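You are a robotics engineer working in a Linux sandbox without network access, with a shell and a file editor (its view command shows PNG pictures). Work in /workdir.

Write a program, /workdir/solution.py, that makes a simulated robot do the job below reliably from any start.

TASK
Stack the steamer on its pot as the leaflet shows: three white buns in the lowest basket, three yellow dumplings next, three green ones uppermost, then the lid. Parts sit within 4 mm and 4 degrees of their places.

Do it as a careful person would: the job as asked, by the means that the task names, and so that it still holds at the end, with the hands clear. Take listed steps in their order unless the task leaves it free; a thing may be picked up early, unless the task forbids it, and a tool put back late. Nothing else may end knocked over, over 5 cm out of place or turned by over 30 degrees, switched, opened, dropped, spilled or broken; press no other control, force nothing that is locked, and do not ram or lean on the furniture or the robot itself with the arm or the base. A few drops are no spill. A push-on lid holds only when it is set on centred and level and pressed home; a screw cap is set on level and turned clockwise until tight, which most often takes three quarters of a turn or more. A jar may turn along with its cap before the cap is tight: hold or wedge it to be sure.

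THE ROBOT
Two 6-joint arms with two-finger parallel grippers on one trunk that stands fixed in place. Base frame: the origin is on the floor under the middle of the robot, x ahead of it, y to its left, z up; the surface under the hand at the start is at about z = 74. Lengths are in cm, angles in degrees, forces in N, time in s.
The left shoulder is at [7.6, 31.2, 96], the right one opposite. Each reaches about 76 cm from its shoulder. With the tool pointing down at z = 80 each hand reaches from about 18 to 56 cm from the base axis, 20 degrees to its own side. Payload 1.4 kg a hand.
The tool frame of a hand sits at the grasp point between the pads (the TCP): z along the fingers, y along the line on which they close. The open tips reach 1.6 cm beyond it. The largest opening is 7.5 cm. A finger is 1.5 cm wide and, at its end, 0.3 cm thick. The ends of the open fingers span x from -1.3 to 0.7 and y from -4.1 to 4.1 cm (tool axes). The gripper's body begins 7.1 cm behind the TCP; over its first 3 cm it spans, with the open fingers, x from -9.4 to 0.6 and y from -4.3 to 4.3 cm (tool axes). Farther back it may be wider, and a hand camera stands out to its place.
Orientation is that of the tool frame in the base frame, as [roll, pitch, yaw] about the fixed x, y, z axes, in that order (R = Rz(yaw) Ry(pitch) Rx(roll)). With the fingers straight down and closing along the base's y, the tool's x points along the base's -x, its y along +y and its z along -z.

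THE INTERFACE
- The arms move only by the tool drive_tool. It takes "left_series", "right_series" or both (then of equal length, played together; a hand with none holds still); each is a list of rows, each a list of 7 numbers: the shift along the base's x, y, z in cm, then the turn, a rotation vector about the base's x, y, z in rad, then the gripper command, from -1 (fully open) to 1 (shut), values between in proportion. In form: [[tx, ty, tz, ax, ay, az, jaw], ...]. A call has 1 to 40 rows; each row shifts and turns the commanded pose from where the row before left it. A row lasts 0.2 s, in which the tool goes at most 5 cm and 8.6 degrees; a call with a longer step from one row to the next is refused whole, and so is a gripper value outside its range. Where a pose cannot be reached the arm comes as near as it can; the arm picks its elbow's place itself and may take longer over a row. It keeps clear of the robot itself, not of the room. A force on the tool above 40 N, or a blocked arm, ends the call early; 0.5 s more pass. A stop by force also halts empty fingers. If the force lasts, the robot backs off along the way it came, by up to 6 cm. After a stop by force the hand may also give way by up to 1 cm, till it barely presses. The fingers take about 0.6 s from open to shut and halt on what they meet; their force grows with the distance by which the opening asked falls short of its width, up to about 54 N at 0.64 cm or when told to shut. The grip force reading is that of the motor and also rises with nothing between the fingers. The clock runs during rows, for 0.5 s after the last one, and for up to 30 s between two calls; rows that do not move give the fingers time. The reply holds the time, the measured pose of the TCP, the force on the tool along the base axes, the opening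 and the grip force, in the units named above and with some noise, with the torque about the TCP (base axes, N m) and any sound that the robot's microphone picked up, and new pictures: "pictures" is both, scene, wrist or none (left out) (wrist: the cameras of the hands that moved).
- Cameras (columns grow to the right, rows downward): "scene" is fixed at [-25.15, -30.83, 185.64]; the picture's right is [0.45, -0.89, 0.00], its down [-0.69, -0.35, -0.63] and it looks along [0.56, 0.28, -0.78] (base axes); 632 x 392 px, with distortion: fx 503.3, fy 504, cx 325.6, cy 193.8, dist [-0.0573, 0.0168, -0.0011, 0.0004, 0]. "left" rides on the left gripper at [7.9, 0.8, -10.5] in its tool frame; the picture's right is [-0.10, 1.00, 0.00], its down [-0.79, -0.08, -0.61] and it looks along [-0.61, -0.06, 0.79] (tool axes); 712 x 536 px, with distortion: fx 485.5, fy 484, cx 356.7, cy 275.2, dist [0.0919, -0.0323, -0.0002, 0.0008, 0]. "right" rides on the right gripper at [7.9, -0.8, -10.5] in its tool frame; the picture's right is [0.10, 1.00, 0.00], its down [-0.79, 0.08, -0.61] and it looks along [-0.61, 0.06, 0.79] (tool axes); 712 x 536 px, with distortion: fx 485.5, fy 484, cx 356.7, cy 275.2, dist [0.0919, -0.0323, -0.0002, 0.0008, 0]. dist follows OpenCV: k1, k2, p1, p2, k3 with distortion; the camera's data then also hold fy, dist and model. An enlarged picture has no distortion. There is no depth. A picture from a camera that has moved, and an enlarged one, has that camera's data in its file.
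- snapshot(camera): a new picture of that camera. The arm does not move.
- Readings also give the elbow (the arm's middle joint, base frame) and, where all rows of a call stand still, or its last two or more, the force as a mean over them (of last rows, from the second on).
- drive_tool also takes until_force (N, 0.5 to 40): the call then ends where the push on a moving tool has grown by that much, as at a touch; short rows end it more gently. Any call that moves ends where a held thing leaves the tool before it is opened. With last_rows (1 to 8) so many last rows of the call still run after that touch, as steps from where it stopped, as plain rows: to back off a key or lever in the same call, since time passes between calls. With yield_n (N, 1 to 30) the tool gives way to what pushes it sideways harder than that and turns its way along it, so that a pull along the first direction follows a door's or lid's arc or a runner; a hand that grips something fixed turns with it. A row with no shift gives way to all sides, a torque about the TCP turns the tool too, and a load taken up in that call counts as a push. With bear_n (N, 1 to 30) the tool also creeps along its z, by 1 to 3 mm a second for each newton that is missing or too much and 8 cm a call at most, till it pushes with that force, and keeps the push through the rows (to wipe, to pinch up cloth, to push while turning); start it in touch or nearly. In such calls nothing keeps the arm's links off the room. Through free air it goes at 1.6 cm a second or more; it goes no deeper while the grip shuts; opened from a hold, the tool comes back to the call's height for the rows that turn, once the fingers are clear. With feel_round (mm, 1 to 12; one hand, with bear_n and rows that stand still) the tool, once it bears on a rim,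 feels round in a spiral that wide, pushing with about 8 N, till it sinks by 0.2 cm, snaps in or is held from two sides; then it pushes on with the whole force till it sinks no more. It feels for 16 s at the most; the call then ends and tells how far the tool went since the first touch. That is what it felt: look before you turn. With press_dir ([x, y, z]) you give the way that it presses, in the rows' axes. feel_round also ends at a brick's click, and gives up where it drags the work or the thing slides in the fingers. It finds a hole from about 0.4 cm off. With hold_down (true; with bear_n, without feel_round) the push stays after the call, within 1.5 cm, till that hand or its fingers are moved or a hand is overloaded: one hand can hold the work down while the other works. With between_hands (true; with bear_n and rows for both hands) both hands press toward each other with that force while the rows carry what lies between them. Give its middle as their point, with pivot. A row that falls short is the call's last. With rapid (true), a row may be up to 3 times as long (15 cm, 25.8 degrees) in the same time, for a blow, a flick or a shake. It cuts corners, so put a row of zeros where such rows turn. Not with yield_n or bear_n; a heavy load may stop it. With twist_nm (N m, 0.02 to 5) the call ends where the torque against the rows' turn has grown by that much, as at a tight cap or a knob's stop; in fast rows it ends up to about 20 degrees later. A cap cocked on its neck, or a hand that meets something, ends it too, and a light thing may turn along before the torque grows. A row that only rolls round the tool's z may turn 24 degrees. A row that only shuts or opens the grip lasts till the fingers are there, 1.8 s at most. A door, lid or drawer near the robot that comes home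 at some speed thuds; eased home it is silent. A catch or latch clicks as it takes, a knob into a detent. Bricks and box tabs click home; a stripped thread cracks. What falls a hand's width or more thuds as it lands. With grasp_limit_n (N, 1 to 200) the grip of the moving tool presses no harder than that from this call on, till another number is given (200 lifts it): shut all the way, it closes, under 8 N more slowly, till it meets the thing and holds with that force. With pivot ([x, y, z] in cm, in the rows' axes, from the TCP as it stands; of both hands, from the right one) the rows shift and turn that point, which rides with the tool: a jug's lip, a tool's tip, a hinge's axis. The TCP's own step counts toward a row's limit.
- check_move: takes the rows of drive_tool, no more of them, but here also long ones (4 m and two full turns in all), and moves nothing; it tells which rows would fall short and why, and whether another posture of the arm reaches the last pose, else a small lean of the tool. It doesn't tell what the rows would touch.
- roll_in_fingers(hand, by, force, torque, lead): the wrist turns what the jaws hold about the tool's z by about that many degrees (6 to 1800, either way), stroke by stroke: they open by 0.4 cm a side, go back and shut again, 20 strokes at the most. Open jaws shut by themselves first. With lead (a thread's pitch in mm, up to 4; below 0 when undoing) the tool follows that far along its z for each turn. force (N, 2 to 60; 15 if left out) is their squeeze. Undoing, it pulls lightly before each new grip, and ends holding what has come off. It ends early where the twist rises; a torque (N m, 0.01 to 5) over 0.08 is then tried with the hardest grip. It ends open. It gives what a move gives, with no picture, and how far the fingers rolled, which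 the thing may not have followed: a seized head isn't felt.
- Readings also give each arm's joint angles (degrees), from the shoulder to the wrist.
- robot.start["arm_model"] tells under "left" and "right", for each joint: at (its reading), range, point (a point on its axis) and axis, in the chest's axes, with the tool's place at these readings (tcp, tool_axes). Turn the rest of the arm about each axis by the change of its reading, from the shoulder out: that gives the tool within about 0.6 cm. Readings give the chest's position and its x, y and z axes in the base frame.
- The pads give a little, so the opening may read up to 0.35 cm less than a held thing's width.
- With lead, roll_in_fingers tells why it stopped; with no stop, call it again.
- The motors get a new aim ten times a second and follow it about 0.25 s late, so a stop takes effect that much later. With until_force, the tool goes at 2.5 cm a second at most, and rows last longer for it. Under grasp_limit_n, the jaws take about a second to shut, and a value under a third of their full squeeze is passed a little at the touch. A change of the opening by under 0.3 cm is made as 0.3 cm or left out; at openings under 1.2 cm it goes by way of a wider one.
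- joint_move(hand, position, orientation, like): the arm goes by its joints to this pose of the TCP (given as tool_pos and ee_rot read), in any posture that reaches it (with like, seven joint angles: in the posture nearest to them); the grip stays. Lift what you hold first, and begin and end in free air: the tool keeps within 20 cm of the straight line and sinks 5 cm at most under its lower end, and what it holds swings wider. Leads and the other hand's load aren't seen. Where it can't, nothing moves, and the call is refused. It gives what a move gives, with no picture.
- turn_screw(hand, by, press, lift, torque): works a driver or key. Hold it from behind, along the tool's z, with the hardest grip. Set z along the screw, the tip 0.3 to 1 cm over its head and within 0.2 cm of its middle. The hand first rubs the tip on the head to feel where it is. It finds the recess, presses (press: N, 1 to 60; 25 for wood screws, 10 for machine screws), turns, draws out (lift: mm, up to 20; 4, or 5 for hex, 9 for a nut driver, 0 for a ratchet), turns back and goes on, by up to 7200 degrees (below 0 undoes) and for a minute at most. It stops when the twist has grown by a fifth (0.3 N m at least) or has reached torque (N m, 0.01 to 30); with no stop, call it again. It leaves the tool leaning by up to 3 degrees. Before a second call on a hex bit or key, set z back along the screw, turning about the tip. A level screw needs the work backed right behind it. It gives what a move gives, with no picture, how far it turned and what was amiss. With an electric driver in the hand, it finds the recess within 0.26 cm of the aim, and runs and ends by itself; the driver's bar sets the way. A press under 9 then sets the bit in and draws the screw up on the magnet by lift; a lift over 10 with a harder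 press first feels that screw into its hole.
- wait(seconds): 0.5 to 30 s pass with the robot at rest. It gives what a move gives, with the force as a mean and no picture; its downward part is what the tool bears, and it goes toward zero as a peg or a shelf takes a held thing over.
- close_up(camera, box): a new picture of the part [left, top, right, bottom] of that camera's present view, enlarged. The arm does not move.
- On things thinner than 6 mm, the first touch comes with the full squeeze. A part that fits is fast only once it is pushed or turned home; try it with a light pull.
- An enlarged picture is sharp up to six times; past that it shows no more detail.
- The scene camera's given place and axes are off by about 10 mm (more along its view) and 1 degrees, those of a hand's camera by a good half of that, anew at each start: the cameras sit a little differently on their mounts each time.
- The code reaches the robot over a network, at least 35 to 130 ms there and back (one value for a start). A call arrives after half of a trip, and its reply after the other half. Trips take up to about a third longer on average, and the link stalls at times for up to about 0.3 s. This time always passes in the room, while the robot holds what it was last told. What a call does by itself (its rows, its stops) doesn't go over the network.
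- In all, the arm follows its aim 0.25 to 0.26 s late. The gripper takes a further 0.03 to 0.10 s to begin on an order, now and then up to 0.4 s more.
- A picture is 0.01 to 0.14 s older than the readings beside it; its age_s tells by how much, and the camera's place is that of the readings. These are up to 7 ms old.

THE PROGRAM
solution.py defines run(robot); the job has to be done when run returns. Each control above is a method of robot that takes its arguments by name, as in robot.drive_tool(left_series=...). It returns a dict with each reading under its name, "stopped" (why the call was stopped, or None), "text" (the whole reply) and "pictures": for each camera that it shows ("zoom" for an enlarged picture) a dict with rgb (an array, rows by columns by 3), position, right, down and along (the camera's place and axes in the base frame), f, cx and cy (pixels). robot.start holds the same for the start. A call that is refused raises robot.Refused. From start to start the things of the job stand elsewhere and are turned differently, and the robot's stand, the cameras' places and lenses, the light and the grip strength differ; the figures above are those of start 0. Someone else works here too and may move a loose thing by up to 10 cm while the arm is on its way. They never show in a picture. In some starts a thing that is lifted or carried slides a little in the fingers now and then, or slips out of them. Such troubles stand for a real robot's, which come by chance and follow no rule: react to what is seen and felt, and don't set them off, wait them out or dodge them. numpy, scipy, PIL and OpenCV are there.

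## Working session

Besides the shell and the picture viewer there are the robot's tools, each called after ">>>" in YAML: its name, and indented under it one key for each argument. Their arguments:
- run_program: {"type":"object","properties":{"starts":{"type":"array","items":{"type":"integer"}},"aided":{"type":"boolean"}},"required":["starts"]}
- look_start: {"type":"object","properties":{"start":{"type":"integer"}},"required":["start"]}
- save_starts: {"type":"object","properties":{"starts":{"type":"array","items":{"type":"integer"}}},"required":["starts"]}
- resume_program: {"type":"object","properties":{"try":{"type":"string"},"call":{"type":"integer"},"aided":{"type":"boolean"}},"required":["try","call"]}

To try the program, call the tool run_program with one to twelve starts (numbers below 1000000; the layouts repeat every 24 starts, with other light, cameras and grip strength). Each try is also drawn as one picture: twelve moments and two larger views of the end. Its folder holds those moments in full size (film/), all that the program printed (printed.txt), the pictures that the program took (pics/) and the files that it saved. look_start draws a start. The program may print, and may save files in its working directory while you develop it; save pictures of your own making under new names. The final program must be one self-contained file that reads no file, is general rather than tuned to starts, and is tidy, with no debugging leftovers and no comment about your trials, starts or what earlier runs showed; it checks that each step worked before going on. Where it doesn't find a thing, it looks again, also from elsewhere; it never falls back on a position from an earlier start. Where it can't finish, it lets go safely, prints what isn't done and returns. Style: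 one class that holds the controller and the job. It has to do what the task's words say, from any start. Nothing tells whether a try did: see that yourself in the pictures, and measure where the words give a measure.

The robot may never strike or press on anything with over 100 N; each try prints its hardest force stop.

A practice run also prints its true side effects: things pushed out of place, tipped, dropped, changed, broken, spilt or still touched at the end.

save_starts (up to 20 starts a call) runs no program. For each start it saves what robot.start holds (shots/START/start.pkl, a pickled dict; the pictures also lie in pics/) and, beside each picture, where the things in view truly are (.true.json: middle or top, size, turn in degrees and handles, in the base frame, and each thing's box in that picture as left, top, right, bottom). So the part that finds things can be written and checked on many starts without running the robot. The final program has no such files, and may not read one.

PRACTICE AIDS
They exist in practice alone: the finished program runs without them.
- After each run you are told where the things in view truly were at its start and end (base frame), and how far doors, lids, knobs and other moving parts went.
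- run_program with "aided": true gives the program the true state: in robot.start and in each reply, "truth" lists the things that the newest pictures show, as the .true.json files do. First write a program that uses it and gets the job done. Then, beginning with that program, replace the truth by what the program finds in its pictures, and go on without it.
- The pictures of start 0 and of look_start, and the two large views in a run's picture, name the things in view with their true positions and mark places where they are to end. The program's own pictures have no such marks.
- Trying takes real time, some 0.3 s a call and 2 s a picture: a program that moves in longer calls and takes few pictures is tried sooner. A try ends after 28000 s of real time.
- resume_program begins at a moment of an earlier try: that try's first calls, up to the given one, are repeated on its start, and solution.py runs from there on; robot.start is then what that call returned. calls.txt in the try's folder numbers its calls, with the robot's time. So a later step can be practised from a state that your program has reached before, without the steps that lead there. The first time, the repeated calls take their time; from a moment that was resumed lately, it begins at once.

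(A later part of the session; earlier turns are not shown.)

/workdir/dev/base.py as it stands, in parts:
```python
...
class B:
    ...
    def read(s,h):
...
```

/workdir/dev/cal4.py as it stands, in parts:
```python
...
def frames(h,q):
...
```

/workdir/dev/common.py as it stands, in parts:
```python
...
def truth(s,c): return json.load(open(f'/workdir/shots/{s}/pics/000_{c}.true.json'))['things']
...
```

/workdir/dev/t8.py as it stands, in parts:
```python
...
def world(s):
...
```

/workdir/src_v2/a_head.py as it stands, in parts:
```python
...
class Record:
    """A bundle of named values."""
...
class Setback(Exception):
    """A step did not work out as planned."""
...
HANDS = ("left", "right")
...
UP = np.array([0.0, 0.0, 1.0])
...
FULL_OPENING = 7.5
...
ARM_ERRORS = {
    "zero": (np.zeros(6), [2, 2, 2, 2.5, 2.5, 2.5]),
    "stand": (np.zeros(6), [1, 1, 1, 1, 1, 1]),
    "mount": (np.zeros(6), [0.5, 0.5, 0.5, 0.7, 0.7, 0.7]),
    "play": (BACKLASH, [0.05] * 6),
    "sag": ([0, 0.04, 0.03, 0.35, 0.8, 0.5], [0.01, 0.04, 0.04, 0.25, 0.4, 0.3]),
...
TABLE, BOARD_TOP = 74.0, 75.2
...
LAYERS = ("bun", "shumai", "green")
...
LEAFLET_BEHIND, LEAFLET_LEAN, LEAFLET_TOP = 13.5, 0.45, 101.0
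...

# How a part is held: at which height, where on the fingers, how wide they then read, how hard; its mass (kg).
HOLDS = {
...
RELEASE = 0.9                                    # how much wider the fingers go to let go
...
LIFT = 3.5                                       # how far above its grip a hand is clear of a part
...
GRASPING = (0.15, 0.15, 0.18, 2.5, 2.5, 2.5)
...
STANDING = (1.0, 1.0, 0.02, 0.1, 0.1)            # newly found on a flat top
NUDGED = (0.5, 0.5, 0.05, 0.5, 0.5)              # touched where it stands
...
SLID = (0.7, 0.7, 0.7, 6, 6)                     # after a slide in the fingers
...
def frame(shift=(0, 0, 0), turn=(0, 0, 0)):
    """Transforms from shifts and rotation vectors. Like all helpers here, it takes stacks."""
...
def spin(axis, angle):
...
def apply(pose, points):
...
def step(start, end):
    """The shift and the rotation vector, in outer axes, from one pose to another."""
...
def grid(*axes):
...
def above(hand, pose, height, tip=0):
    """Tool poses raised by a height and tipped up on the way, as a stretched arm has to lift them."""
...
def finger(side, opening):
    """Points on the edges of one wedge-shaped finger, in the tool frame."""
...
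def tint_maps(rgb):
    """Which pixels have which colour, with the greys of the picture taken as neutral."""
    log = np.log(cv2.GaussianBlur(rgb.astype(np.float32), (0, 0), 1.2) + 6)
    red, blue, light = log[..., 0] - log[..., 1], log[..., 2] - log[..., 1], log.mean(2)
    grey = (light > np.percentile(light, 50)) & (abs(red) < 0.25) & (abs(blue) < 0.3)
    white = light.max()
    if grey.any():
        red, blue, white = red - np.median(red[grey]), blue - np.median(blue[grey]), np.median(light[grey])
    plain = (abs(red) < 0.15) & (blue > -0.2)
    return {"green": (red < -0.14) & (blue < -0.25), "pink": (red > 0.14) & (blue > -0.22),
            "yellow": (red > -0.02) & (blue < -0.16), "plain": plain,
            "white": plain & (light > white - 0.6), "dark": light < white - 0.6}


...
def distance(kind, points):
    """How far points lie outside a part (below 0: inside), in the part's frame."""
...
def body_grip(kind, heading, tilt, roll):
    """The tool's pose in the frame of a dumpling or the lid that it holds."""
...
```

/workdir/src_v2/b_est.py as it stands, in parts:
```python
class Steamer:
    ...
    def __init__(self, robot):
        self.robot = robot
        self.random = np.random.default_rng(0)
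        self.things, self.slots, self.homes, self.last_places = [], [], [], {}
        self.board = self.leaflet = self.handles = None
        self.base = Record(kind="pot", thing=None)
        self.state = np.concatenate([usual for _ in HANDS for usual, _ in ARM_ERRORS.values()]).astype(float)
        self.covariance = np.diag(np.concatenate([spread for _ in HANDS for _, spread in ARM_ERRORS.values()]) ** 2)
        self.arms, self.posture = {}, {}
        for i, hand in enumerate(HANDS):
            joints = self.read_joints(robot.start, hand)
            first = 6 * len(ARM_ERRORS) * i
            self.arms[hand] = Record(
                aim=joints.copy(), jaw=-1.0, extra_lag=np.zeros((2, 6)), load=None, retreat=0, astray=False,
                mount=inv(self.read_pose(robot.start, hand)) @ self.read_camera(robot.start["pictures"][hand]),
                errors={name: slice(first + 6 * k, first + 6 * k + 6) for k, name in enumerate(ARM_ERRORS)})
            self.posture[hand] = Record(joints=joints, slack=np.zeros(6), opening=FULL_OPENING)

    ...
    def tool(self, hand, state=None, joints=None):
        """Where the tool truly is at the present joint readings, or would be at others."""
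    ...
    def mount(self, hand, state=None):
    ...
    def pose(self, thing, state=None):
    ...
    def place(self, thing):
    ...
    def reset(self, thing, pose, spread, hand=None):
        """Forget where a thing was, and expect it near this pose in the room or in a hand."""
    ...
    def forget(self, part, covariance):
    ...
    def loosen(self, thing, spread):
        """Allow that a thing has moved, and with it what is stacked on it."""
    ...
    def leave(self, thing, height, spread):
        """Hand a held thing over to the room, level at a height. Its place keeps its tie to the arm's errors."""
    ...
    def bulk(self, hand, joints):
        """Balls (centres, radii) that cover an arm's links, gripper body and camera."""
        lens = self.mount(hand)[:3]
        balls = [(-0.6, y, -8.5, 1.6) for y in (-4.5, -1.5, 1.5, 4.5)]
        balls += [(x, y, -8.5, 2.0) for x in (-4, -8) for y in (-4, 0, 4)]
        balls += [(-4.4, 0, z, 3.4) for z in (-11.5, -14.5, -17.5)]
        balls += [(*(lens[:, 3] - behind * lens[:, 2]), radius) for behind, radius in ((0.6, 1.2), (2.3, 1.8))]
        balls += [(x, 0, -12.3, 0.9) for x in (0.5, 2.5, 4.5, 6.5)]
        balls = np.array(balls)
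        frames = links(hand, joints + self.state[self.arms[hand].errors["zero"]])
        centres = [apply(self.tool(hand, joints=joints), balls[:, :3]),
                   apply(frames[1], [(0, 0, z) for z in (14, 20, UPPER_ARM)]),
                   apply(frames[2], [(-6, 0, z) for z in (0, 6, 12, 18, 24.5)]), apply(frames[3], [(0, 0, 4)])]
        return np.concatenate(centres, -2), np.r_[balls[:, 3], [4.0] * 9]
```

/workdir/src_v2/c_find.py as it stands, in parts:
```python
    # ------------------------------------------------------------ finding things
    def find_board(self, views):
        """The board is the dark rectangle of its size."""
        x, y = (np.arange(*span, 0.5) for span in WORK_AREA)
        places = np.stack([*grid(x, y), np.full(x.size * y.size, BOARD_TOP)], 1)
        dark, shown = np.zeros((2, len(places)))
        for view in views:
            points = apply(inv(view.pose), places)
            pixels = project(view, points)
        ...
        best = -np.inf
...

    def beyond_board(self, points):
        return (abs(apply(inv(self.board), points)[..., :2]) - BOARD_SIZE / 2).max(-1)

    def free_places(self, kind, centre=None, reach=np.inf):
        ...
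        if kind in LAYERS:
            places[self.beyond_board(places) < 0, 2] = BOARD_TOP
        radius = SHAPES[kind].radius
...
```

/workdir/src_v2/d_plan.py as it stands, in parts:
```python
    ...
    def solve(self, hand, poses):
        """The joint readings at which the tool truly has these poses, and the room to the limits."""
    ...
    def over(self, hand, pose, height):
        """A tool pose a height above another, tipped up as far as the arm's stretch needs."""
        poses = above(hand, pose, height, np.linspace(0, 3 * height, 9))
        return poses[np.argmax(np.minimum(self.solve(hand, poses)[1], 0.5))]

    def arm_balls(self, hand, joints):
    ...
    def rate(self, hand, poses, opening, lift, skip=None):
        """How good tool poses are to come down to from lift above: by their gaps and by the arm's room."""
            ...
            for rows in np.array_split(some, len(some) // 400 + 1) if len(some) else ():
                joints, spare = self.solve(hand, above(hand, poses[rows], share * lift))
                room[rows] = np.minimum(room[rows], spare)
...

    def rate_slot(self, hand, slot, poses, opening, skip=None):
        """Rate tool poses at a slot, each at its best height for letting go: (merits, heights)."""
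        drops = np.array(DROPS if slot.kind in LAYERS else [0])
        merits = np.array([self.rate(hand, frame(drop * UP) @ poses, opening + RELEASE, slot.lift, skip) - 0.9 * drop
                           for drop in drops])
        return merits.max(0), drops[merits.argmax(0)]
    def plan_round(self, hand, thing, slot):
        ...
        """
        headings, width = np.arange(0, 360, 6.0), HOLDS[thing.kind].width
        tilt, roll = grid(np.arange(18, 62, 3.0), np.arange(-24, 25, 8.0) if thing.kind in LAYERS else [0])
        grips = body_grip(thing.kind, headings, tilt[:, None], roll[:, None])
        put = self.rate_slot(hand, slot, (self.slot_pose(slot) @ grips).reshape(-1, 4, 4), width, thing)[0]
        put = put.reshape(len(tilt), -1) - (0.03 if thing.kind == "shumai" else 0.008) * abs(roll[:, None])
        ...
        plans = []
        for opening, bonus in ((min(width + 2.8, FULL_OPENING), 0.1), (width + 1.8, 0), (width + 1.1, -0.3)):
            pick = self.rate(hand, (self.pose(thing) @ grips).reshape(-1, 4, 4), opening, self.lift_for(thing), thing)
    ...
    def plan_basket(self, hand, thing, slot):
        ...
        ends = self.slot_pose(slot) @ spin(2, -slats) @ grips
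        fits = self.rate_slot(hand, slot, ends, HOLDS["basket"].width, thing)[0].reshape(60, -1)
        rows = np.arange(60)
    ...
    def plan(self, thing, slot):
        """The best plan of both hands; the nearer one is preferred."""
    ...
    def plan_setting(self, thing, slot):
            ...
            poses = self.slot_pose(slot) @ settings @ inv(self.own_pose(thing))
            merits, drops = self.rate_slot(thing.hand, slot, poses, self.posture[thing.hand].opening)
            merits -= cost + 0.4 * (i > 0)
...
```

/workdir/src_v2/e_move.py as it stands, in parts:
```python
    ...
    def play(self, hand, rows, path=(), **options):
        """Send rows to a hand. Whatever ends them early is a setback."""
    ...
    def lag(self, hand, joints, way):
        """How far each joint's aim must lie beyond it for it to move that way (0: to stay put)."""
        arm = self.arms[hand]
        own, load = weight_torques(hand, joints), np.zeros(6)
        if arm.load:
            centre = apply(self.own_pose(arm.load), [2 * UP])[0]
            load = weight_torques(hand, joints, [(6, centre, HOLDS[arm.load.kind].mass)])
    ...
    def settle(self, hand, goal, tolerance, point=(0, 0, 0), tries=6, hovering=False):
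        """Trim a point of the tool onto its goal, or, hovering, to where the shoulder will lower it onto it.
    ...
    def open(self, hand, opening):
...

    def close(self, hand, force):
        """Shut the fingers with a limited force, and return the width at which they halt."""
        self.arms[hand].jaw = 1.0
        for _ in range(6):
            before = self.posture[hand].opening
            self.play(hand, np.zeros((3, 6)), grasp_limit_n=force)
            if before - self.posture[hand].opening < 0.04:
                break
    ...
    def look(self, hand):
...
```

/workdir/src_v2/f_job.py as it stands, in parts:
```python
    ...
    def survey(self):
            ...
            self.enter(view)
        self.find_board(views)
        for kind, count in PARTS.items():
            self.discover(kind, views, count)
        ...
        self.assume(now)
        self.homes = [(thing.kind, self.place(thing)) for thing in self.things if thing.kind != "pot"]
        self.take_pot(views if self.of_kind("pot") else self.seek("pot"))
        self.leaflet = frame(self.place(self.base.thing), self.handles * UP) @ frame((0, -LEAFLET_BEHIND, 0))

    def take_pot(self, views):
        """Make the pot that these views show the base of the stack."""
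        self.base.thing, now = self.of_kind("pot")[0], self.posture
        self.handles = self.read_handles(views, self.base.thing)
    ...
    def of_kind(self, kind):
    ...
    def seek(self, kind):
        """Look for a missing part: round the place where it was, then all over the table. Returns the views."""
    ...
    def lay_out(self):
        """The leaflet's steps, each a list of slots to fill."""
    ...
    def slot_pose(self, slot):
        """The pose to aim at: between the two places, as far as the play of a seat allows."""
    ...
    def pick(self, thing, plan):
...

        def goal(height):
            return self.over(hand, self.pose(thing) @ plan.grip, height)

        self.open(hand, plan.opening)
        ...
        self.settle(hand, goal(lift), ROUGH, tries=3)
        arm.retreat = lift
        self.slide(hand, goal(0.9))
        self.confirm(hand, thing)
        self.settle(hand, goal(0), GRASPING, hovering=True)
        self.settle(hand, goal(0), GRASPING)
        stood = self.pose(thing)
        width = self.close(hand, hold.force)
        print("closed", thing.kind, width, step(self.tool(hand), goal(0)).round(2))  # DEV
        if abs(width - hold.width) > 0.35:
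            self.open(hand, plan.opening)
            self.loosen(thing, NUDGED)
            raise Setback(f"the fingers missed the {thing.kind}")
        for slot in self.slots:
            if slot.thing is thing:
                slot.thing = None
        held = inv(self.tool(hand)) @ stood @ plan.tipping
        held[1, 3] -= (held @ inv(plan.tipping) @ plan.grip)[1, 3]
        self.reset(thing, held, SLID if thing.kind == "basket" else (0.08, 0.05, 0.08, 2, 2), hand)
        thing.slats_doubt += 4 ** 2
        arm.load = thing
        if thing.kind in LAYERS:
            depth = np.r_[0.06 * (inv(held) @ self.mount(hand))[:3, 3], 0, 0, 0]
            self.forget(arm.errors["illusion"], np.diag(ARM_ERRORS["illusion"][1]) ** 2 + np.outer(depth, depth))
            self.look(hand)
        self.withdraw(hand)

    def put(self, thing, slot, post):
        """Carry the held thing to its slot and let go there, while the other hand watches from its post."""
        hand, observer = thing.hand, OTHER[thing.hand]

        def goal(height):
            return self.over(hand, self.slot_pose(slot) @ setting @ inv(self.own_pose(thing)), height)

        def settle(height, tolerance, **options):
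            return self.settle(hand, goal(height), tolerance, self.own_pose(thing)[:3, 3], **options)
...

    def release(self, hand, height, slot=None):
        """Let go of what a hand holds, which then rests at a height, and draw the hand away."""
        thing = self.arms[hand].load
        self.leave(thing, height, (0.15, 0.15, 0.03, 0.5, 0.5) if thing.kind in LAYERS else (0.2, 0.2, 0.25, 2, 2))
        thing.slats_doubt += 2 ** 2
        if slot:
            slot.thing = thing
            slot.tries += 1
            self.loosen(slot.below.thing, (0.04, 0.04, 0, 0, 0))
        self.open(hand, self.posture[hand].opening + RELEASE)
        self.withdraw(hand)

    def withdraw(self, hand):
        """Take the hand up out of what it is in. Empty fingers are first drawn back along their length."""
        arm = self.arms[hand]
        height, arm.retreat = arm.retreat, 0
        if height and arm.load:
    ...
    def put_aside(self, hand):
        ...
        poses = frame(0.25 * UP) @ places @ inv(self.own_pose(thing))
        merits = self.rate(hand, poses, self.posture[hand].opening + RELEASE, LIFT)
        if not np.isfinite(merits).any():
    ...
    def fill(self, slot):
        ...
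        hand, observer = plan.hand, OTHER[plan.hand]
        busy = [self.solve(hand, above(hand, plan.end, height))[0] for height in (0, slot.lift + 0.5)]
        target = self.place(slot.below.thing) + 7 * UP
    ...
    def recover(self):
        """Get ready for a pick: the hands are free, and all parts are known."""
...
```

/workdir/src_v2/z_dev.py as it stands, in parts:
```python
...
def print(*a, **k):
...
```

```bash
cd /workdir; cat dev/t8.py; cat dev/common.py | head -40; python - <<'E'
import sys; sys.path.insert(0,'/workdir/dev')
import common, numpy as np, cv2
for s in range(24):
    T={}
    for c in ('scene','left','right'):
        for t in common.truth(s,c): T[t['name'],tuple(t['centre'])]=t
    T=list(T.values())
    P=np.array([t['centre'][:2] for t in T if 'bun' in t['name'] or t['name'].endswith('dumpling')],np.float32)
    b=[t for t in T if 'board' in t['name']][0]
    c,sz,a=cv2.minAreaRect(P)
    print(s,len(P),np.round(np.array(c)-b['centre'][:2],2),np.round(sz,1),round(a,1),b['yaw'])
print(b)
E
```

```text
exec(open('off.py').read())
import common
for h in ():
    for p in (PARKED[h],)+SURVEY[h]: print(h,p,*inverse(h,tool_pose(*p)))
def world(s):
    S=Steamer(Record(start=common.load(s))); T={}
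    for c in ('scene','left','right'):
        for t in common.truth(s,c): T[t['name'],tuple(t['centre'])]=t
    for t in T.values():
        if t['name'] in KIND:
            k=KIND[t['name']]; th=S.add(k,[*t['centre'][:2],BOARD_TOP if k in LAYERS else TABLE]); th.slats=t["yaw"]
        if 'board' in t['name']: S.board=frame([*t['centre'][:2],BOARD_TOP],t['yaw']*UP)
    if not S.of_kind('pot'): S.add('pot',[63.3,3.9,74])
    S.pot=S.base.thing=S.of_kind("pot")[0]; S.handles=45.; S.leaflet=frame(S.place(S.pot),45*UP)@frame((0,-LEAFLET_BEHIND,0))
    return S
for s in map(int,sys.argv[1:]):
    S=world(s); print('start',s,len(S.things))
    for slots in S.lay_out():
        for slot in slots:
            taken=[o.thing for o in S.slots if o.thing]; free=sorted([t for t in S.of_kind(slot.kind) if t not in taken],key=lambda t:-S.place(t)[1])
            if not free: slot.thing=S.add(slot.kind,S.slot_pose(slot)[:3,3]); continue
            thing=free[0]; t0=time.time(); plan=S.plan(thing,slot); h=plan.hand
            ps=np.array([S.pose(thing)@plan.grip,plan.end]); q,room=S.solve(h,ps)
            print('  %-6s'%thing.kind,S.place(thing)[:2].round(),h[0],'merit %.2f open %.1f'%(plan.merit,plan.opening),'tilt',np.degrees(np.arccos(-plan.end[2,2])).round(),'incl',np.degrees(np.arcsin(plan.end[2,1])).round(),'lean',norm(step(np.eye(4),plan.tipping)[3:]).round(),'heads',bearing(ps[:,:3,2]).round(),'room',room,'gap',S.clearance(h,q[:1],plan.opening,thing),S.clearance(h,q[1:],HOLDS[thing.kind].width+RELEASE,thing),'%.1fs'%(time.time()-t0))
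            S.reset(thing,S.slot_pose(slot),STANDING); slot.thing=thing
import pickle, json, numpy as np, cv2
from scipy.spatial.transform import Rotation as Rot
from scipy.optimize import least_squares
np.set_printoptions(precision=2,suppress=True,linewidth=170)
def load(s): return pickle.load(open(f'/workdir/shots/{s}/start.pkl','rb'))
def truth(s,c): return json.load(open(f'/workdir/shots/{s}/pics/000_{c}.true.json'))['things']
def rv(v): return Rot.from_rotvec(v).as_matrix()
def camT(p):
    R=np.array([p['right'],p['down'],p['along']],float).T
    U,_,V=np.linalg.svd(R); T=np.eye(4); T[:3,:3]=U@V; T[:3,3]=p['position']; return T
def proj(p,T,X):
    Y=(np.atleast_2d(X)-T[:3,3])@T[:3,:3]
    x=Y[:,0]/Y[:,2]; y=Y[:,1]/Y[:,2]
    if 'dist' in p:
        k1,k2,p1,p2,k3=p['dist']; r=np.minimum(x*x+y*y,1.5); g=1+k1*r+k2*r*r
        x,y=x*g+2*p1*x*y+p2*(r+2*x*x), y*g+p1*(r+2*y*y)+2*p2*x*y
    return np.c_[p['f']*x+p['cx'],p.get('fy',p['f'])*y+p['cy']]
def tf(R=np.eye(3),p=(0,0,0)):
    T=np.eye(4);T[:3,:3]=R;T[:3,3]=p;return T
def readT(st,h): return tf(Rot.from_euler('xyz',st[h+'_ee_rot'],degrees=True).as_matrix(),st[h+'_tool_pos'])
def readq(st,h):
    q=np.array(st[h+'_joint angles'])[[0,1,3,4,5,6]]; q[4]-=90
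    if h=='left': q*=[-1,1,1,1,-1,-1]
    return q
def fk(h,q):
    q=np.radians(q)
    T=tf(rv([0,0,q[0]]),[6,30 if h=='left' else -30,96])@tf(rv([0,q[1],0]),[2,0,0])@tf(rv([0,q[2],0]),[0,0,26.4])@tf(rv([0,q[3],0]),[-6,0,24.5])@tf(rv([q[4],0,0]),[0,0,7.41])@tf(rv([0,0,q[5]]))@tf(p=[4.4,0,16.62])
    return T
def dT(A,B): return np.r_[A[:3,3]-B[:3,3],np.degrees(Rot.from_matrix(A[:3,:3]@B[:3,:3].T).as_rotvec())]
0 9 [-0.02  0.02] [32.8  6.2] 43.8 -136.0
1 9 [-0.02  0.02] [32.8  6.3] 42.4 -138.0
2 9 [0.02 0.03] [32.7  6.3] 43.6 -136.0
3 9 [0. 0.] [32.8  6.2] 45.0 -135.0
4 9 [0.04 0.02] [32.7  6.3] 46.5 -134.0
5 9 [-0.01  0.04] [32.9  6.2] 44.7 -135.0Traceback (most recent call last):
  File "<stdin>", line 9, in <module>
IndexError: list index out of range
```

```bash
cd /workdir; python - <<'E'
import re
def sub(f,a,b,n=1):
    s=open(f'src/{f}').read(); assert s.count(a)>=1,(f,a); 
    if n==1: assert s.count(a)==1,(f,a,s.count(a))
    open(f'src/{f}','w').write(s.replace(a,b))
s=open('src/a_head.py').read()
i=s.index('# How a part is held'); j=s.index('DROPS =')
s=s[:i]+'''# How a part is held: at which height and where on the fingers, how wide they read on it and when
# just clear of it, and how hard they grip; its mass (kg).
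HOLDS = {
    "basket": Record(height=4.9, pinch=(0, 0, 0), width=0.62, loose=1.55, force=35, mass=0.09),
    "lid": Record(height=5.25, pinch=(0, 0, 1.0), width=2.2, loose=3.2, force=25, mass=0.08),
    "bun": Record(height=1.35, pinch=(0.3, 0, 0.9), width=4.15, loose=5.1, force=2, mass=0.03),
    "shumai": Record(height=2.1, pinch=(0.3, 0, 0.85), width=3.2, loose=4.15, force=2, mass=0.02),
    "green": Record(height=1.27, pinch=(0.3, 0, 0.9), width=3.5, loose=4.5, force=2, mass=0.02),
}
'''+s[j:]
s=s.replace('''            "white": plain & (light > white - 0.6), "dark": light < white - 0.6}''','''            "white": plain & (light > white - 0.6)}''')
open('src/a_head.py','w').write(s)
sub('b_est.py',', retreat=0, astray=False,',', retreat=0,')
sub('b_est.py','''apply(frames[3], [(0, 0, 4)])]
        return np.concatenate(centres, -2), np.r_[balls[:, 3], [4.0] * 9]''','''
                   apply(frames[3], [(0, 0, 4), (-3.5, 0, 7.4), (-7, 0, 7.4)])]
        return np.concatenate(centres, -2), np.r_[balls[:, 3], [4.0] * 11]''')
sub('b_est.py','18, 24.5)]), \n','18, 24.5)]),\n')
# board
s=open('src/c_find.py').read()
i=s.index('    def find_board'); j=s.index('    def beyond_board')
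s=s[:i]+'''    def find_board(self):
        """The dumplings stand in two rows along the middle of their board."""
        places = np.array([self.place(thing)[:2] for thing in self.things if thing.kind in LAYERS], np.float32)
        centre, (first, second), angle = cv2.minAreaRect(places)
        self.board = frame((*centre, BOARD_TOP), (angle + 90 * (first < second)) * UP)

'''+s[j:]
s=s.replace("            places[self.beyond_board(places) < 0, 2] = BOARD_TOP","            places[:, 2] = BOARD_TOP if self.board is None else np.where(self.beyond_board(places) < 0, BOARD_TOP, TABLE)")
open('src/c_find.py','w').write(s)
sub('f_job.py','''        self.find_board(views)
''','')
sub('f_job.py','''        self.homes = [(thing.kind, self.place(thing)) for thing in self.things if thing.kind != "pot"]
        self.take_pot(views if self.of_kind("pot") else self.seek("pot"))
        self.leaflet = frame(self.place(self.base.thing), self.handles * UP) @ frame((0, -LEAFLET_BEHIND, 0))
''','''        self.take_pot(views if self.of_kind("pot") else self.seek("pot"))
        self.leaflet = frame(self.place(self.base.thing), self.handles * UP) @ frame((0, -LEAFLET_BEHIND, 0))
        self.recover()
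        self.find_board()
        self.homes = [(thing.kind, self.place(thing)) for thing in self.things if thing.kind != "pot"]
''')
# openings
sub('d_plan.py','def rate_slot(self, hand, slot, poses, opening, skip=None):','def rate_slot(self, hand, slot, poses, skip=None):')
sub('d_plan.py','''        merits = np.array([self.rate(hand, frame(drop * UP) @ poses, opening + RELEASE, slot.lift, skip) - 0.9 * drop
''','''        opening = HOLDS[slot.kind].loose
        merits = np.array([self.rate(hand, frame(drop * UP) @ poses, opening, slot.lift, skip) - 0.9 * drop
''')
sub('d_plan.py','headings, width = np.arange(0, 360, 6.0), HOLDS[thing.kind].width','headings, loose = np.arange(0, 360, 6.0), HOLDS[thing.kind].loose')
sub('d_plan.py','.reshape(-1, 4, 4), width, thing)[0]','.reshape(-1, 4, 4), thing)[0]')
sub('d_plan.py','((min(width + 2.8, FULL_OPENING), 0.1), (width + 1.8, 0), (width + 1.1, -0.3))','((loose + 1.8, 0.1), (loose + 0.9, 0), (loose + 0.2, -0.3))')
sub('d_plan.py','ends, HOLDS["basket"].width, thing)','ends, thing)')
sub('d_plan.py','poses, self.posture[thing.hand].opening)','poses)')
sub('f_job.py','self.open(hand, self.posture[hand].opening + RELEASE)','self.open(hand, HOLDS[thing.kind].loose)')
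sub('f_job.py','self.posture[hand].opening + RELEASE, LIFT)','HOLDS[thing.kind].loose, LIFT)')
sub('e_move.py','''    def close(self, hand, force):
        """Shut the fingers with a limited force, and return the width at which they halt."""
        self.arms[hand].jaw = 1.0
        for _ in range(6):
            before = self.posture[hand].opening
            self.play(hand, np.zeros((3, 6)), grasp_limit_n=force)
''','''    def close(self, hand, kind):
        """Shut the fingers with a limited force, on a soft thing from close by. Returns the width at which they halt."""
        if kind in LAYERS:
            self.open(hand, HOLDS[kind].loose)
        self.arms[hand].jaw = 1.0
        for _ in range(6):
            before = self.posture[hand].opening
            self.play(hand, np.zeros((1, 6)), grasp_limit_n=HOLDS[kind].force)
''')
# pick / release bookkeeping
s=open('src/f_job.py').read()
i=s.index('        self.settle(hand, goal(0), GRASPING)\n'); j=s.index('    def put(self')
s=s[:i]+'''        self.settle(hand, goal(0), GRASPING)
        if norm(step(self.tool(hand), goal(0))[:3]) > 0.6:
            raise Setback(f"the {hand} hand does not get to the {thing.kind}")
        width = self.close(hand, thing.kind)
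        print("closed", thing.kind, width, step(self.tool(hand), goal(0)).round(2))  # DEV
        if abs(width - hold.width) > 0.45:
            self.open(hand, plan.opening)
            self.loosen(thing, NUDGED)
            raise Setback(f"the fingers missed the {thing.kind}")
        self.take_up(thing, plan)
        if thing.kind in LAYERS:
            self.look(hand)
        self.withdraw(hand)

    def take_up(self, thing, plan):
        """Hand a thing over to the fingers, which have drawn it to their middle."""
        arm = self.arms[plan.hand]
        for slot in self.slots:
            if slot.thing is thing:
                slot.thing = None
        held = inv(self.tool(plan.hand)) @ self.pose(thing) @ plan.tipping
        held[1, 3] -= (held @ inv(plan.tipping) @ plan.grip)[1, 3]
        self.reset(thing, held, SLID if thing.kind == "basket" else (0.08, 0.05, 0.08, 2, 2), plan.hand)
        thing.slats_doubt += 4 ** 2
        arm.load = thing
        if thing.kind in LAYERS:
            depth = np.r_[0.06 * (inv(held) @ self.mount(plan.hand))[:3, 3], 0, 0, 0]
            self.forget(arm.errors["illusion"], np.diag(ARM_ERRORS["illusion"][1]) ** 2 + np.outer(depth, depth))

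'''+s[j:]
i=s.index('    def release(self'); j=s.index('    def withdraw(self')
s=s[:i]+'''    def release(self, hand, height, slot=None):
        """Let go of what a hand holds, which then rests at a height, and draw the hand away."""
        thing = self.arms[hand].load
        self.hand_over(thing, height, slot)
        self.open(hand, HOLDS[thing.kind].loose)
        self.withdraw(hand)

    def hand_over(self, thing, height, slot):
        self.leave(thing, height, (0.15, 0.15, 0.03, 0.5, 0.5) if thing.kind in LAYERS else (0.2, 0.2, 0.25, 2, 2))
        thing.slats_doubt += 2 ** 2
        if slot:
            slot.thing = thing
            slot.tries += 1
            self.loosen(slot.below.thing, (0.04, 0.04, 0, 0, 0))

'''+s[j:]
s=s.replace("        arm = self.arms[hand]\n\n        def goal(height):\n            return self.over(hand, self.pose(thing) @ plan.grip","\n        def goal(height):\n            return self.over(hand, self.pose(thing) @ plan.grip")
s=s.replace("        arm.retreat = lift\n","        self.arms[hand].retreat = lift\n")
open('src/f_job.py','w').write(s)
E
grep -n RELEASE src/*.py; sed -i 's/HOLDS\[thing.kind\].width+RELEASE/HOLDS[thing.kind].loose/' dev/t8.py
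sed -i "s/        if 'board' in t\['name'\]: S.board=.*/        pass/; s/    if not S.of_kind('pot'): S.add/    S.find_board()\n    if not S.of_kind('pot'): S.add/" dev/t8.py; cd dev; python t8.py 0 2 3 5 | grep -v "^   [a-z]"
```

```text
start 0 14
  basket [72. 38.] l merit 2.07 open 4.0 tilt 44.0 incl 0.0 lean 0.0 heads [24. 24.] room [1.53 4.07] gap [2.74] [2.48] 0.4s
  bun    [60. 22.] l merit 1.47 open 6.9 tilt 54.0 incl 0.0 lean 0.0 heads [ -6. -21.] room [11.01  3.87] gap [0.66] [0.66] 3.0s
  bun    [54. 16.] l merit 0.36 open 6.9 tilt 30.0 incl 8.0 lean 0.0 heads [ 42. -33.] room [5.53 0.58] gap [0.29] [0.18] 4.6s
  bun    [41. 12.] l merit 0.65 open 6.9 tilt 51.0 incl -6.0 lean 0.0 heads [ 30. -75.] room [6.82 0.36] gap [0.39] [0.33] 4.8s
  basket [80. 16.] l merit 0.91 open 4.0 tilt 60.0 incl 0.0 lean 24.0 heads [17. 19.] room [0.85 8.25] gap [1.07] [3.05] 0.4s
  shumai [59. 29.] l merit 1.97 open 6.0 tilt 54.0 incl 0.0 lean 0.0 heads [ 0. -3.] room [10.42  2.29] gap [1.38] [1.38] 2.5s
  shumai [48. 10.] l merit 1.27 open 6.0 tilt 36.0 incl 0.0 lean 0.0 heads [-24. -51.] room [10.75  0.57] gap [1.29] [0.46] 5.2s
  shumai [35.  6.] l merit 1.67 open 6.0 tilt 54.0 incl 0.0 lean 0.0 heads [-42. -69.] room [2.5  1.42] gap [1.38] [0.84] 4.5s
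  basket [ 46. -16.] r merit 1.93 open 4.0 tilt 52.0 incl 0.0 lean 0.0 heads [60. -5.] room [7.97 1.43] gap [1.25] [2.76] 1.2s
  green  [53. 23.] l merit 0.50 open 5.4 tilt 54.0 incl -6.0 lean 0.0 heads [ -6. -63.] room [7.32 1.3 ] gap [0.24] [0.23] 2.5s
  green  [47. 18.] l merit 1.41 open 6.3 tilt 54.0 incl 0.0 lean 0.0 heads [-18. -21.] room [5.02 2.22] gap [0.58] [0.58] 2.1s
  green  [42.  5.] l merit -0.31 open 6.3 tilt 36.0 incl 5.0 lean 0.0 heads [ 66. -33.] room [1.67 0.43] gap [0.24] [0.01] 4.7s
  lid    [28. -8.] r merit 2.48 open 5.0 tilt 60.0 incl 0.0 lean 0.0 heads [108.  27.] room [4.36 1.69] gap [1.82] [5.09] 1.3s
start 2 14
  basket [74. 39.] l merit 1.94 open 4.0 tilt 48.0 incl 0.0 lean 0.0 heads [-24. -23.] room [1.02 3.37] gap [2.1] [2.61] 0.4s
  bun    [62. 23.] l merit 1.47 open 6.9 tilt 54.0 incl 0.0 lean 0.0 heads [ -6. -21.] room [11.42  3.84] gap [0.66] [0.66] 2.4s
  bun    [56. 18.] l merit 0.48 open 6.9 tilt 30.0 incl 8.0 lean 0.0 heads [ 48. -33.] room [4.02 0.54] gap [0.36] [0.18] 3.9s
  bun    [42. 14.] l merit 0.60 open 6.9 tilt 51.0 incl -12.0 lean 0.0 heads [ 36. -69.] room [6.16 1.35] gap [0.35] [0.04] 3.8s
  basket [80. 16.] l merit 0.86 open 4.0 tilt 60.0 incl 0.0 lean 24.0 heads [11. 24.] room [0.88 7.48] gap [0.89] [3.05] 0.4s
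  shumai [60. 31.] l merit 2.01 open 6.0 tilt 54.0 incl 0.0 lean 0.0 heads [  0. -15.] room [11.1   2.81] gap [1.38] [1.38] 2.1s
  shumai [50. 12.] l merit 1.06 open 6.0 tilt 36.0 incl 5.0 lean 0.0 heads [-96. -45.] room [5.1  0.99] gap [1.02] [0.46] 4.4s
  shumai [37.  8.] l merit 1.49 open 6.0 tilt 51.0 incl 0.0 lean 0.0 heads [-36. -69.] room [2.99 1.16] gap [1.36] [0.58] 4.1s
  basket [ 48. -15.] r merit 1.93 open 4.0 tilt 52.0 incl 0.0 lean 0.0 heads [48.  9.] room [9.67 1.44] gap [1.92] [2.76] 0.4s
  green  [54. 25.] l merit 1.35 open 6.3 tilt 54.0 incl 0.0 lean 0.0 heads [-6.  9.] room [8.07 1.03] gap [0.58] [0.58] 1.6s
  green  [48. 20.] l merit -0.17 open 6.3 tilt 36.0 incl 0.0 lean 0.0 heads [-108.  -21.] room [1.55 0.83] gap [0.5] [0.02] 3.2s
  green  [44.  6.] l merit 1.41 open 6.3 tilt 54.0 incl 0.0 lean 0.0 heads [-30. -51.] room [5.91 1.81] gap [0.58] [0.58] 3.0s
  lid    [29. -7.] r merit 2.48 open 5.0 tilt 60.0 incl 0.0 lean 0.0 heads [84. 27.] room [2.04 1.69] gap [1.78] [5.13] 1.1s
start 3 14
  basket [75. 40.] l merit 1.93 open 4.0 tilt 52.0 incl 0.0 lean 0.0 heads [-18. -16.] room [1.23 3.53] gap [2.07] [2.74] 0.3s
  bun    [62. 23.] l merit 1.47 open 6.9 tilt 54.0 incl 0.0 lean 0.0 heads [ -6. -21.] room [11.55  3.82] gap [0.66] [0.66] 2.1s
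  bun    [56. 17.] l merit 0.27 open 6.9 tilt 30.0 incl 8.0 lean 0.0 heads [ 30. -33.] room [5.85 0.5 ] gap [0.1] [0.18] 3.1s
  bun    [43. 13.] l merit 0.59 open 6.9 tilt 51.0 incl -12.0 lean 0.0 heads [ 42. -69.] room [3.9  1.41] gap [0.34] [0.04] 3.8s
  basket [79. 20.] l merit 1.16 open 4.0 tilt 56.0 incl 0.0 lean 16.0 heads [-43. -51.] room [0.87 7.93] gap [0.96] [2.91] 0.5s
  shumai [60. 30.] l merit 1.99 open 6.0 tilt 54.0 incl 0.0 lean 0.0 heads [  0. -21.] room [11.13  2.91] gap [1.38] [1.38] 2.1s
  shumai [50. 11.] l merit 1.02 open 6.0 tilt 36.0 incl 5.0 lean 0.0 heads [-96. -45.] room [5.36 0.86] gap [1.02] [0.48] 4.2s
  shumai [37.  7.] l merit 1.44 open 6.0 tilt 51.0 incl 0.0 lean 0.0 heads [-36. -69.] room [3.62 1.34] gap [1.36] [0.45] 4.4s
  basket [ 46. -16.] r merit 1.93 open 4.0 tilt 52.0 incl 0.0 lean 0.0 heads [54.  1.] room [8.61 1.59] gap [1.33] [2.76] 1.0s
  green  [55. 24.] l merit 0.02 open 6.3 tilt 51.0 incl -12.0 lean 0.0 heads [ 42. -63.] room [8.01 0.62] gap [0.05] [0.02] 2.1s
  green  [49. 18.] l merit 1.41 open 6.3 tilt 54.0 incl 0.0 lean 0.0 heads [-18.  -9.] room [5.84 1.4 ] gap [0.58] [0.58] 2.0s
  green  [44.  5.] l merit -0.30 open 6.3 tilt 39.0 incl 15.0 lean 0.0 heads [60. -9.] room [2.93 0.84] gap [-0.04] [-0.13] 3.4s
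  lid    [ 26. -10.] r merit 2.49 open 5.0 tilt 60.0 incl 0.0 lean 0.0 heads [108.  27.] room [4.33 1.69] gap [1.84] [5.06] 1.3s
start 5 14
  basket [75. 38.] l merit 1.93 open 4.0 tilt 52.0 incl 0.0 lean 0.0 heads [24. 26.] room [1.35 6.  ] gap [2.07] [2.74] 0.4s
  bun    [61. 22.] l merit 1.47 open 6.9 tilt 54.0 incl 0.0 lean 0.0 heads [ -6. -21.] room [11.24  3.82] gap [0.66] [0.66] 2.7s
  bun    [55. 16.] l merit 0.38 open 6.9 tilt 30.0 incl 8.0 lean 0.0 heads [ 36. -33.] room [5.8 0.5] gap [0.19] [0.18] 3.5s
  bun    [42. 12.] l merit 0.59 open 6.9 tilt 51.0 incl -12.0 lean 0.0 heads [ 42. -69.] room [3.47 1.41] gap [0.33] [0.04] 4.6s
  basket [81. 19.] l merit 0.83 open 4.0 tilt 60.0 incl 0.0 lean 24.0 heads [23. 14.] room [0.6  8.79] gap [1.05] [3.05] 0.3s
  shumai [60. 30.] l merit 1.99 open 6.0 tilt 54.0 incl 0.0 lean 0.0 heads [0. 9.] room [10.83  1.17] gap [1.38] [1.38] 2.1s
  shumai [49. 11.] l merit 1.48 open 6.0 tilt 36.0 incl 0.0 lean 0.0 heads [-24. -39.] room [11.19  1.72] gap [1.29] [0.46] 4.2s
  shumai [36.  6.] l merit 1.76 open 6.0 tilt 51.0 incl 0.0 lean 0.0 heads [-36. -57.] room [3.29 1.94] gap [1.36] [1.01] 3.5s
  basket [ 48. -14.] r merit 1.93 open 4.0 tilt 52.0 incl 0.0 lean 0.0 heads [60. -4.] room [8.31 1.48] gap [1.39] [2.76] 0.8s
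  green  [54. 24.] l merit 0.51 open 6.3 tilt 54.0 incl -6.0 lean 0.0 heads [ 24. -63.] room [8.97 1.36] gap [0.22] [0.22] 1.8s
  green  [48. 18.] l merit 1.41 open 6.3 tilt 54.0 incl 0.0 lean 0.0 heads [-18. -21.] room [5.4  2.19] gap [0.58] [0.58] 1.9s
  green  [43.  5.] l merit -0.37 open 6.3 tilt 39.0 incl 10.0 lean 0.0 heads [ 54. -15.] room [4.87 1.56] gap [0.05] [-0.08] 3.3s
  lid    [26. -9.] r merit 2.47 open 5.0 tilt 60.0 incl 0.0 lean 0.0 heads [108.  27.] room [4.33 1.69] gap [1.77] [5.09] 0.9s
```

```bash
cd /workdir/dev; sed -i "s/S.reset(thing,S.slot_pose(slot),STANDING); slot.thing=thing/S.reset(thing,S.slot_pose(slot),STANDING); slot.thing=thing; thing.slats=0/" t8.py; sed -i "s/            S.reset(thing,S.slot_pose/            if thing.kind in LAYERS: print('      drop',S.rate_slot(h,slot,plan.end[None],thing))\n&/" t8.py; python t8.py 0 2 | grep -A1 "bun\|shu\|green"
```

```text
  bun    [60. 22.] l merit 1.47 open 6.9 tilt 54.0 incl 0.0 lean 0.0 heads [ -6. -27.] room [11.01  3.78] gap [0.66] [0.66] 2.0s
      drop (array([1.03]), array([0.1]))
  bun    [54. 16.] l merit 0.42 open 6.9 tilt 48.0 incl 12.0 lean 0.0 heads [42. 15.] room [7.53 1.59] gap [0.32] [0.05] 2.5s
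      drop (array([0.44]), array([0.45]))
  bun    [41. 12.] l merit 0.48 open 6.9 tilt 30.0 incl -8.0 lean 0.0 heads [ 30. -15.] room [7.58 0.52] gap [0.43] [0.18] 4.2s
      drop (array([0.37]), array([0.45]))
--
  shumai [59. 29.] l merit 1.93 open 6.0 tilt 54.0 incl 0.0 lean 0.0 heads [  0. -27.] room [10.42  2.9 ] gap [1.38] [1.36] 2.0s
      drop (array([1.3]), array([0.1]))
  shumai [48. 10.] l merit 1.43 open 6.0 tilt 51.0 incl 0.0 lean 0.0 heads [-24.  21.] room [7.51 1.1 ] gap [1.36] [0.5] 3.7s
      drop (array([0.91]), array([0.1]))
  shumai [35.  6.] l merit 1.02 open 6.0 tilt 36.0 incl -5.0 lean 0.0 heads [42. -3.] room [2.71 0.86] gap [1.02] [0.47] 4.3s
      drop (array([0.83]), array([0.1]))
--
  green  [53. 23.] l merit 1.41 open 6.3 tilt 54.0 incl 0.0 lean 0.0 heads [ -6. -39.] room [7.35 1.44] gap [0.58] [0.58] 1.6s
      drop (array([0.99]), array([0.1]))
  green  [47. 18.] l merit -0.15 open 5.4 tilt 54.0 incl 6.0 lean 0.0 heads [-84.  21.] room [5.56 0.44] gap [0.24] [0.06] 2.0s
      drop (array([0.02]), array([0.8]))
  green  [42.  5.] l merit -0.55 open 5.4 tilt 39.0 incl -10.0 lean 0.0 heads [ 42. -21.] room [2.29 1.68] gap [-0.01] [-0.08] 3.8s
      drop (array([-0.15]), array([0.8]))
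--
  bun    [62. 23.] l merit 1.47 open 6.9 tilt 54.0 incl 0.0 lean 0.0 heads [ -6. -27.] room [11.42  3.78] gap [0.66] [0.66] 2.5s
      drop (array([1.03]), array([0.1]))
  bun    [56. 18.] l merit 0.39 open 6.9 tilt 48.0 incl 12.0 lean 0.0 heads [42. 15.] room [7.74 1.59] gap [0.27] [0.05] 2.5s
      drop (array([0.44]), array([0.45]))
  bun    [42. 14.] l merit 0.48 open 6.9 tilt 30.0 incl -8.0 lean 0.0 heads [ 30. -15.] room [8.36 0.52] gap [0.43] [0.18] 3.7s
      drop (array([0.37]), array([0.45]))
--
  shumai [60. 31.] l merit 1.98 open 6.0 tilt 54.0 incl 0.0 lean 0.0 heads [  0. -33.] room [11.1   2.76] gap [1.38] [1.38] 1.9s
      drop (array([1.34]), array([0.1]))
  shumai [50. 12.] l merit 1.43 open 6.0 tilt 51.0 incl 0.0 lean 0.0 heads [-24.  21.] room [7.91 1.1 ] gap [1.36] [0.5] 3.1s
      drop (array([0.91]), array([0.1]))
  shumai [37.  8.] l merit 1.02 open 6.0 tilt 36.0 incl -5.0 lean 0.0 heads [48. -3.] room [2.14 0.86] gap [1.02] [0.47] 4.2s
      drop (array([0.83]), array([0.1]))
--
  green  [54. 25.] l merit 1.41 open 6.3 tilt 54.0 incl 0.0 lean 0.0 heads [ -6. -39.] room [8.07 1.44] gap [0.58] [0.58] 1.5s
      drop (array([0.99]), array([0.1]))
  green  [48. 20.] l merit -0.15 open 5.4 tilt 54.0 incl 6.0 lean 0.0 heads [-84.  21.] room [4.65 0.44] gap [0.24] [0.06] 1.8s
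      drop (array([0.02]), array([0.8]))
  green  [44.  6.] l merit -0.55 open 5.4 tilt 39.0 incl -10.0 lean 0.0 heads [ 42. -21.] room [3.11 1.68] gap [-0.01] [-0.08] 3.4s
      drop (array([-0.15]), array([0.8]))
```

```bash
cd /workdir; python - <<'E'
def sub(f,a,b):
    s=open(f'src/{f}').read(); assert s.count(a)==1,(f,a,s.count(a))
    open(f'src/{f}','w').write(s.replace(a,b))
sub('d_plan.py','''        """A tool pose a height above another, tipped up as far as the arm's stretch needs."""
        poses = above(hand, pose, height, np.linspace(0, 3 * height, 9))
        return poses[np.argmax(np.minimum(self.solve(hand, poses)[1], 0.5))]
''','''        """Tool poses a height above others, tipped up as far as the arm's stretch needs."""
        lacking = 0.8 - self.solve(hand, above(hand, pose, height))[1] if height else 0
        return above(hand, pose, height, np.clip(5 * lacking, 0, 3 * height))
''')
sub('d_plan.py','self.solve(hand, above(hand, poses[rows], share * lift))','self.solve(hand, self.over(hand, poses[rows], share * lift))')
sub('f_job.py','self.solve(hand, above(hand, plan.end, height))','self.solve(hand, self.over(hand, plan.end, height))')
E
cd dev; python t8.py 0 | grep -A1 "bun\|shu\|green"
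cat > q.py <<'E'
exec(open('t8.py').read().split("for s in map")[0])
S=world(0); steps=S.lay_out()
def why(h,pose,opening):
    q=S.solve(h,pose[None])[0]; pts=np.vstack([finger(s,opening) for s in (-1,1)]); c,r=S.bulk(h,q)
    P=np.vstack([apply(S.tool(h,joints=q[0]),pts),c[0]]); r=np.r_[np.zeros(len(pts)),r+.2]; out=[]
    for t in S.things:
        d=distance(t.kind,apply(inv(S.pose(t)),P))-r; i=d.argmin()
        if d[i]<.6: out.append('%s %.2f tool%s h%.1f'%(t.kind,d[i],apply(inv(pose),P[i][None])[0].round(1),(P[i]-S.place(t))[2]))
    return out
for slots in steps[:-1]:
    if slots[0].kind=='basket':
        th=[t for t in S.of_kind('basket') if S.place(t)[2]<75][0]; S.reset(th,S.slot_pose(slots[0]),STANDING); th.slats=0; slots[0].thing=th; continue
    for slot in slots:
        for h in HANDS:
            tilt,roll,head=grid(np.arange(18,57,2.),np.arange(-24,25,6.),np.arange(-110,110,4.))
            poses=S.slot_pose(slot)@spin(2,-45)@body_grip(slot.kind,head,tilt,roll)
            m,d=S.rate_slot(h,slot,poses); m-=.008*abs(roll); i=m.argmax()
            if np.isfinite(m[i]): print(slot.kind,np.round(slot.offset,1),h,'m %.2f drop %.2f'%(m[i],d[i]),tilt[i],roll[i],head[i],why(h,frame(d[i]*UP)@poses[i],HOLDS[slot.kind].loose))
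E
python q.py
```

```text
  bun    [60. 22.] l merit 1.47 open 6.9 tilt 54.0 incl 0.0 lean 0.0 heads [ -6. -27.] room [11.01  3.78] gap [0.66] [0.66] 2.2s
      drop (array([1.03]), array([0.1]))
  bun    [54. 16.] l merit 0.42 open 6.9 tilt 48.0 incl 12.0 lean 0.0 heads [42. 15.] room [7.53 1.59] gap [0.32] [0.05] 2.6s
      drop (array([0.44]), array([0.45]))
  bun    [41. 12.] l merit 0.48 open 6.9 tilt 30.0 incl -8.0 lean 0.0 heads [ 30. -15.] room [7.58 0.52] gap [0.43] [0.18] 4.1s
      drop (array([0.37]), array([0.45]))
--
  shumai [59. 29.] l merit 1.93 open 6.0 tilt 54.0 incl 0.0 lean 0.0 heads [  0. -27.] room [10.42  2.9 ] gap [1.38] [1.36] 2.1s
      drop (array([1.3]), array([0.1]))
  shumai [48. 10.] l merit 1.43 open 6.0 tilt 51.0 incl 0.0 lean 0.0 heads [-24.  21.] room [7.51 1.1 ] gap [1.36] [0.5] 3.5s
      drop (array([0.91]), array([0.1]))
  shumai [35.  6.] l merit 1.02 open 6.0 tilt 36.0 incl -5.0 lean 0.0 heads [42. -3.] room [2.71 0.86] gap [1.02] [0.47] 4.3s
      drop (array([0.83]), array([0.1]))
--
  green  [53. 23.] l merit 1.41 open 6.3 tilt 54.0 incl 0.0 lean 0.0 heads [ -6. -39.] room [7.35 1.44] gap [0.58] [0.58] 1.6s
      drop (array([0.99]), array([0.1]))
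  green  [47. 18.] l merit -0.12 open 5.4 tilt 54.0 incl 6.0 lean 0.0 heads [-84.  21.] room [5.56 0.44] gap [0.24] [0.06] 2.1s
      drop (array([0.04]), array([0.8]))
  green  [42.  5.] l merit -0.41 open 5.4 tilt 36.0 incl -9.0 lean 0.0 heads [ 42. -21.] room [2.55 0.37] gap [0.02] [0.06] 3.8s
      drop (array([-0.07]), array([0.8]))
bun [ 0.  -3.6 -0. ] left m 1.04 drop 0.10 56.0 0.0 -26.0 []
bun [ 0.  -3.6 -0. ] right m 0.47 drop 0.45 56.0 -12.0 2.0 ['basket 0.51 tool[ 0.7 -4.  -4. ] h6.1']
bun [3.2 1.8 0. ] left m 0.45 drop 0.45 54.0 12.0 26.0 ['basket 0.52 tool[ 0.7  3.9 -3.6] h6.0']
bun [3.2 1.8 0. ] right m 0.89 drop 0.10 56.0 0.0 50.0 []
bun [-3.2  1.8  0. ] left m 0.28 drop 0.45 32.0 -18.0 -22.0 ['basket 0.42 tool[ 0.7 -3.5 -2.3] h6.1']
bun [-3.2  1.8  0. ] right m -0.45 drop 0.80 40.0 12.0 42.0 ['basket 0.21 tool[ 0.7 -3.8 -3.1] h5.7']
shumai [ 0.  -3.6 -0. ] left m 1.31 drop 0.10 56.0 0.0 -26.0 []
shumai [ 0.  -3.6 -0. ] right m 0.92 drop 0.10 56.0 -12.0 10.0 []
shumai [3.2 1.8 0. ] left m 0.96 drop 0.10 52.0 12.0 18.0 []
shumai [3.2 1.8 0. ] right m 1.05 drop 0.10 56.0 0.0 42.0 []
shumai [-3.2  1.8  0. ] left m 0.84 drop 0.10 36.0 -12.0 -10.0 ['basket 0.56 tool[ 0.7  3.3 -3.1] h6.0']
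shumai [-3.2  1.8  0. ] right m 0.32 drop 0.45 42.0 12.0 46.0 ['basket 0.49 tool[ 0.7  2.9 -1.8] h5.9']
green [ 0.  -3.6 -0. ] left m 1.00 drop 0.10 56.0 0.0 -26.0 []
green [ 0.  -3.6 -0. ] right m 0.09 drop 0.80 56.0 -18.0 18.0 ['basket 0.53 tool[ 0.6 -3.5 -3.1] h6.1']
green [3.2 1.8 0. ] left m 0.25 drop 0.45 52.0 18.0 10.0 ['basket 0.41 tool[ 0.7 -2.6  1.6] h1.6']
green [3.2 1.8 0. ] right m -0.00 drop 0.10 56.0 12.0 30.0 ['basket 0.26 tool[ 0.6 -2.5  1.6] h1.5']
green [-3.2  1.8  0. ] left m -0.06 drop 0.80 38.0 -18.0 -26.0 ['basket 0.44 tool[ 0.7  3.7 -4. ] h6.2']
green [-3.2  1.8  0. ] right m -0.95 drop 0.80 46.0 6.0 34.0 ['basket -0.04 tool[ 0.7  3.2 -2.3] h5.5']
```

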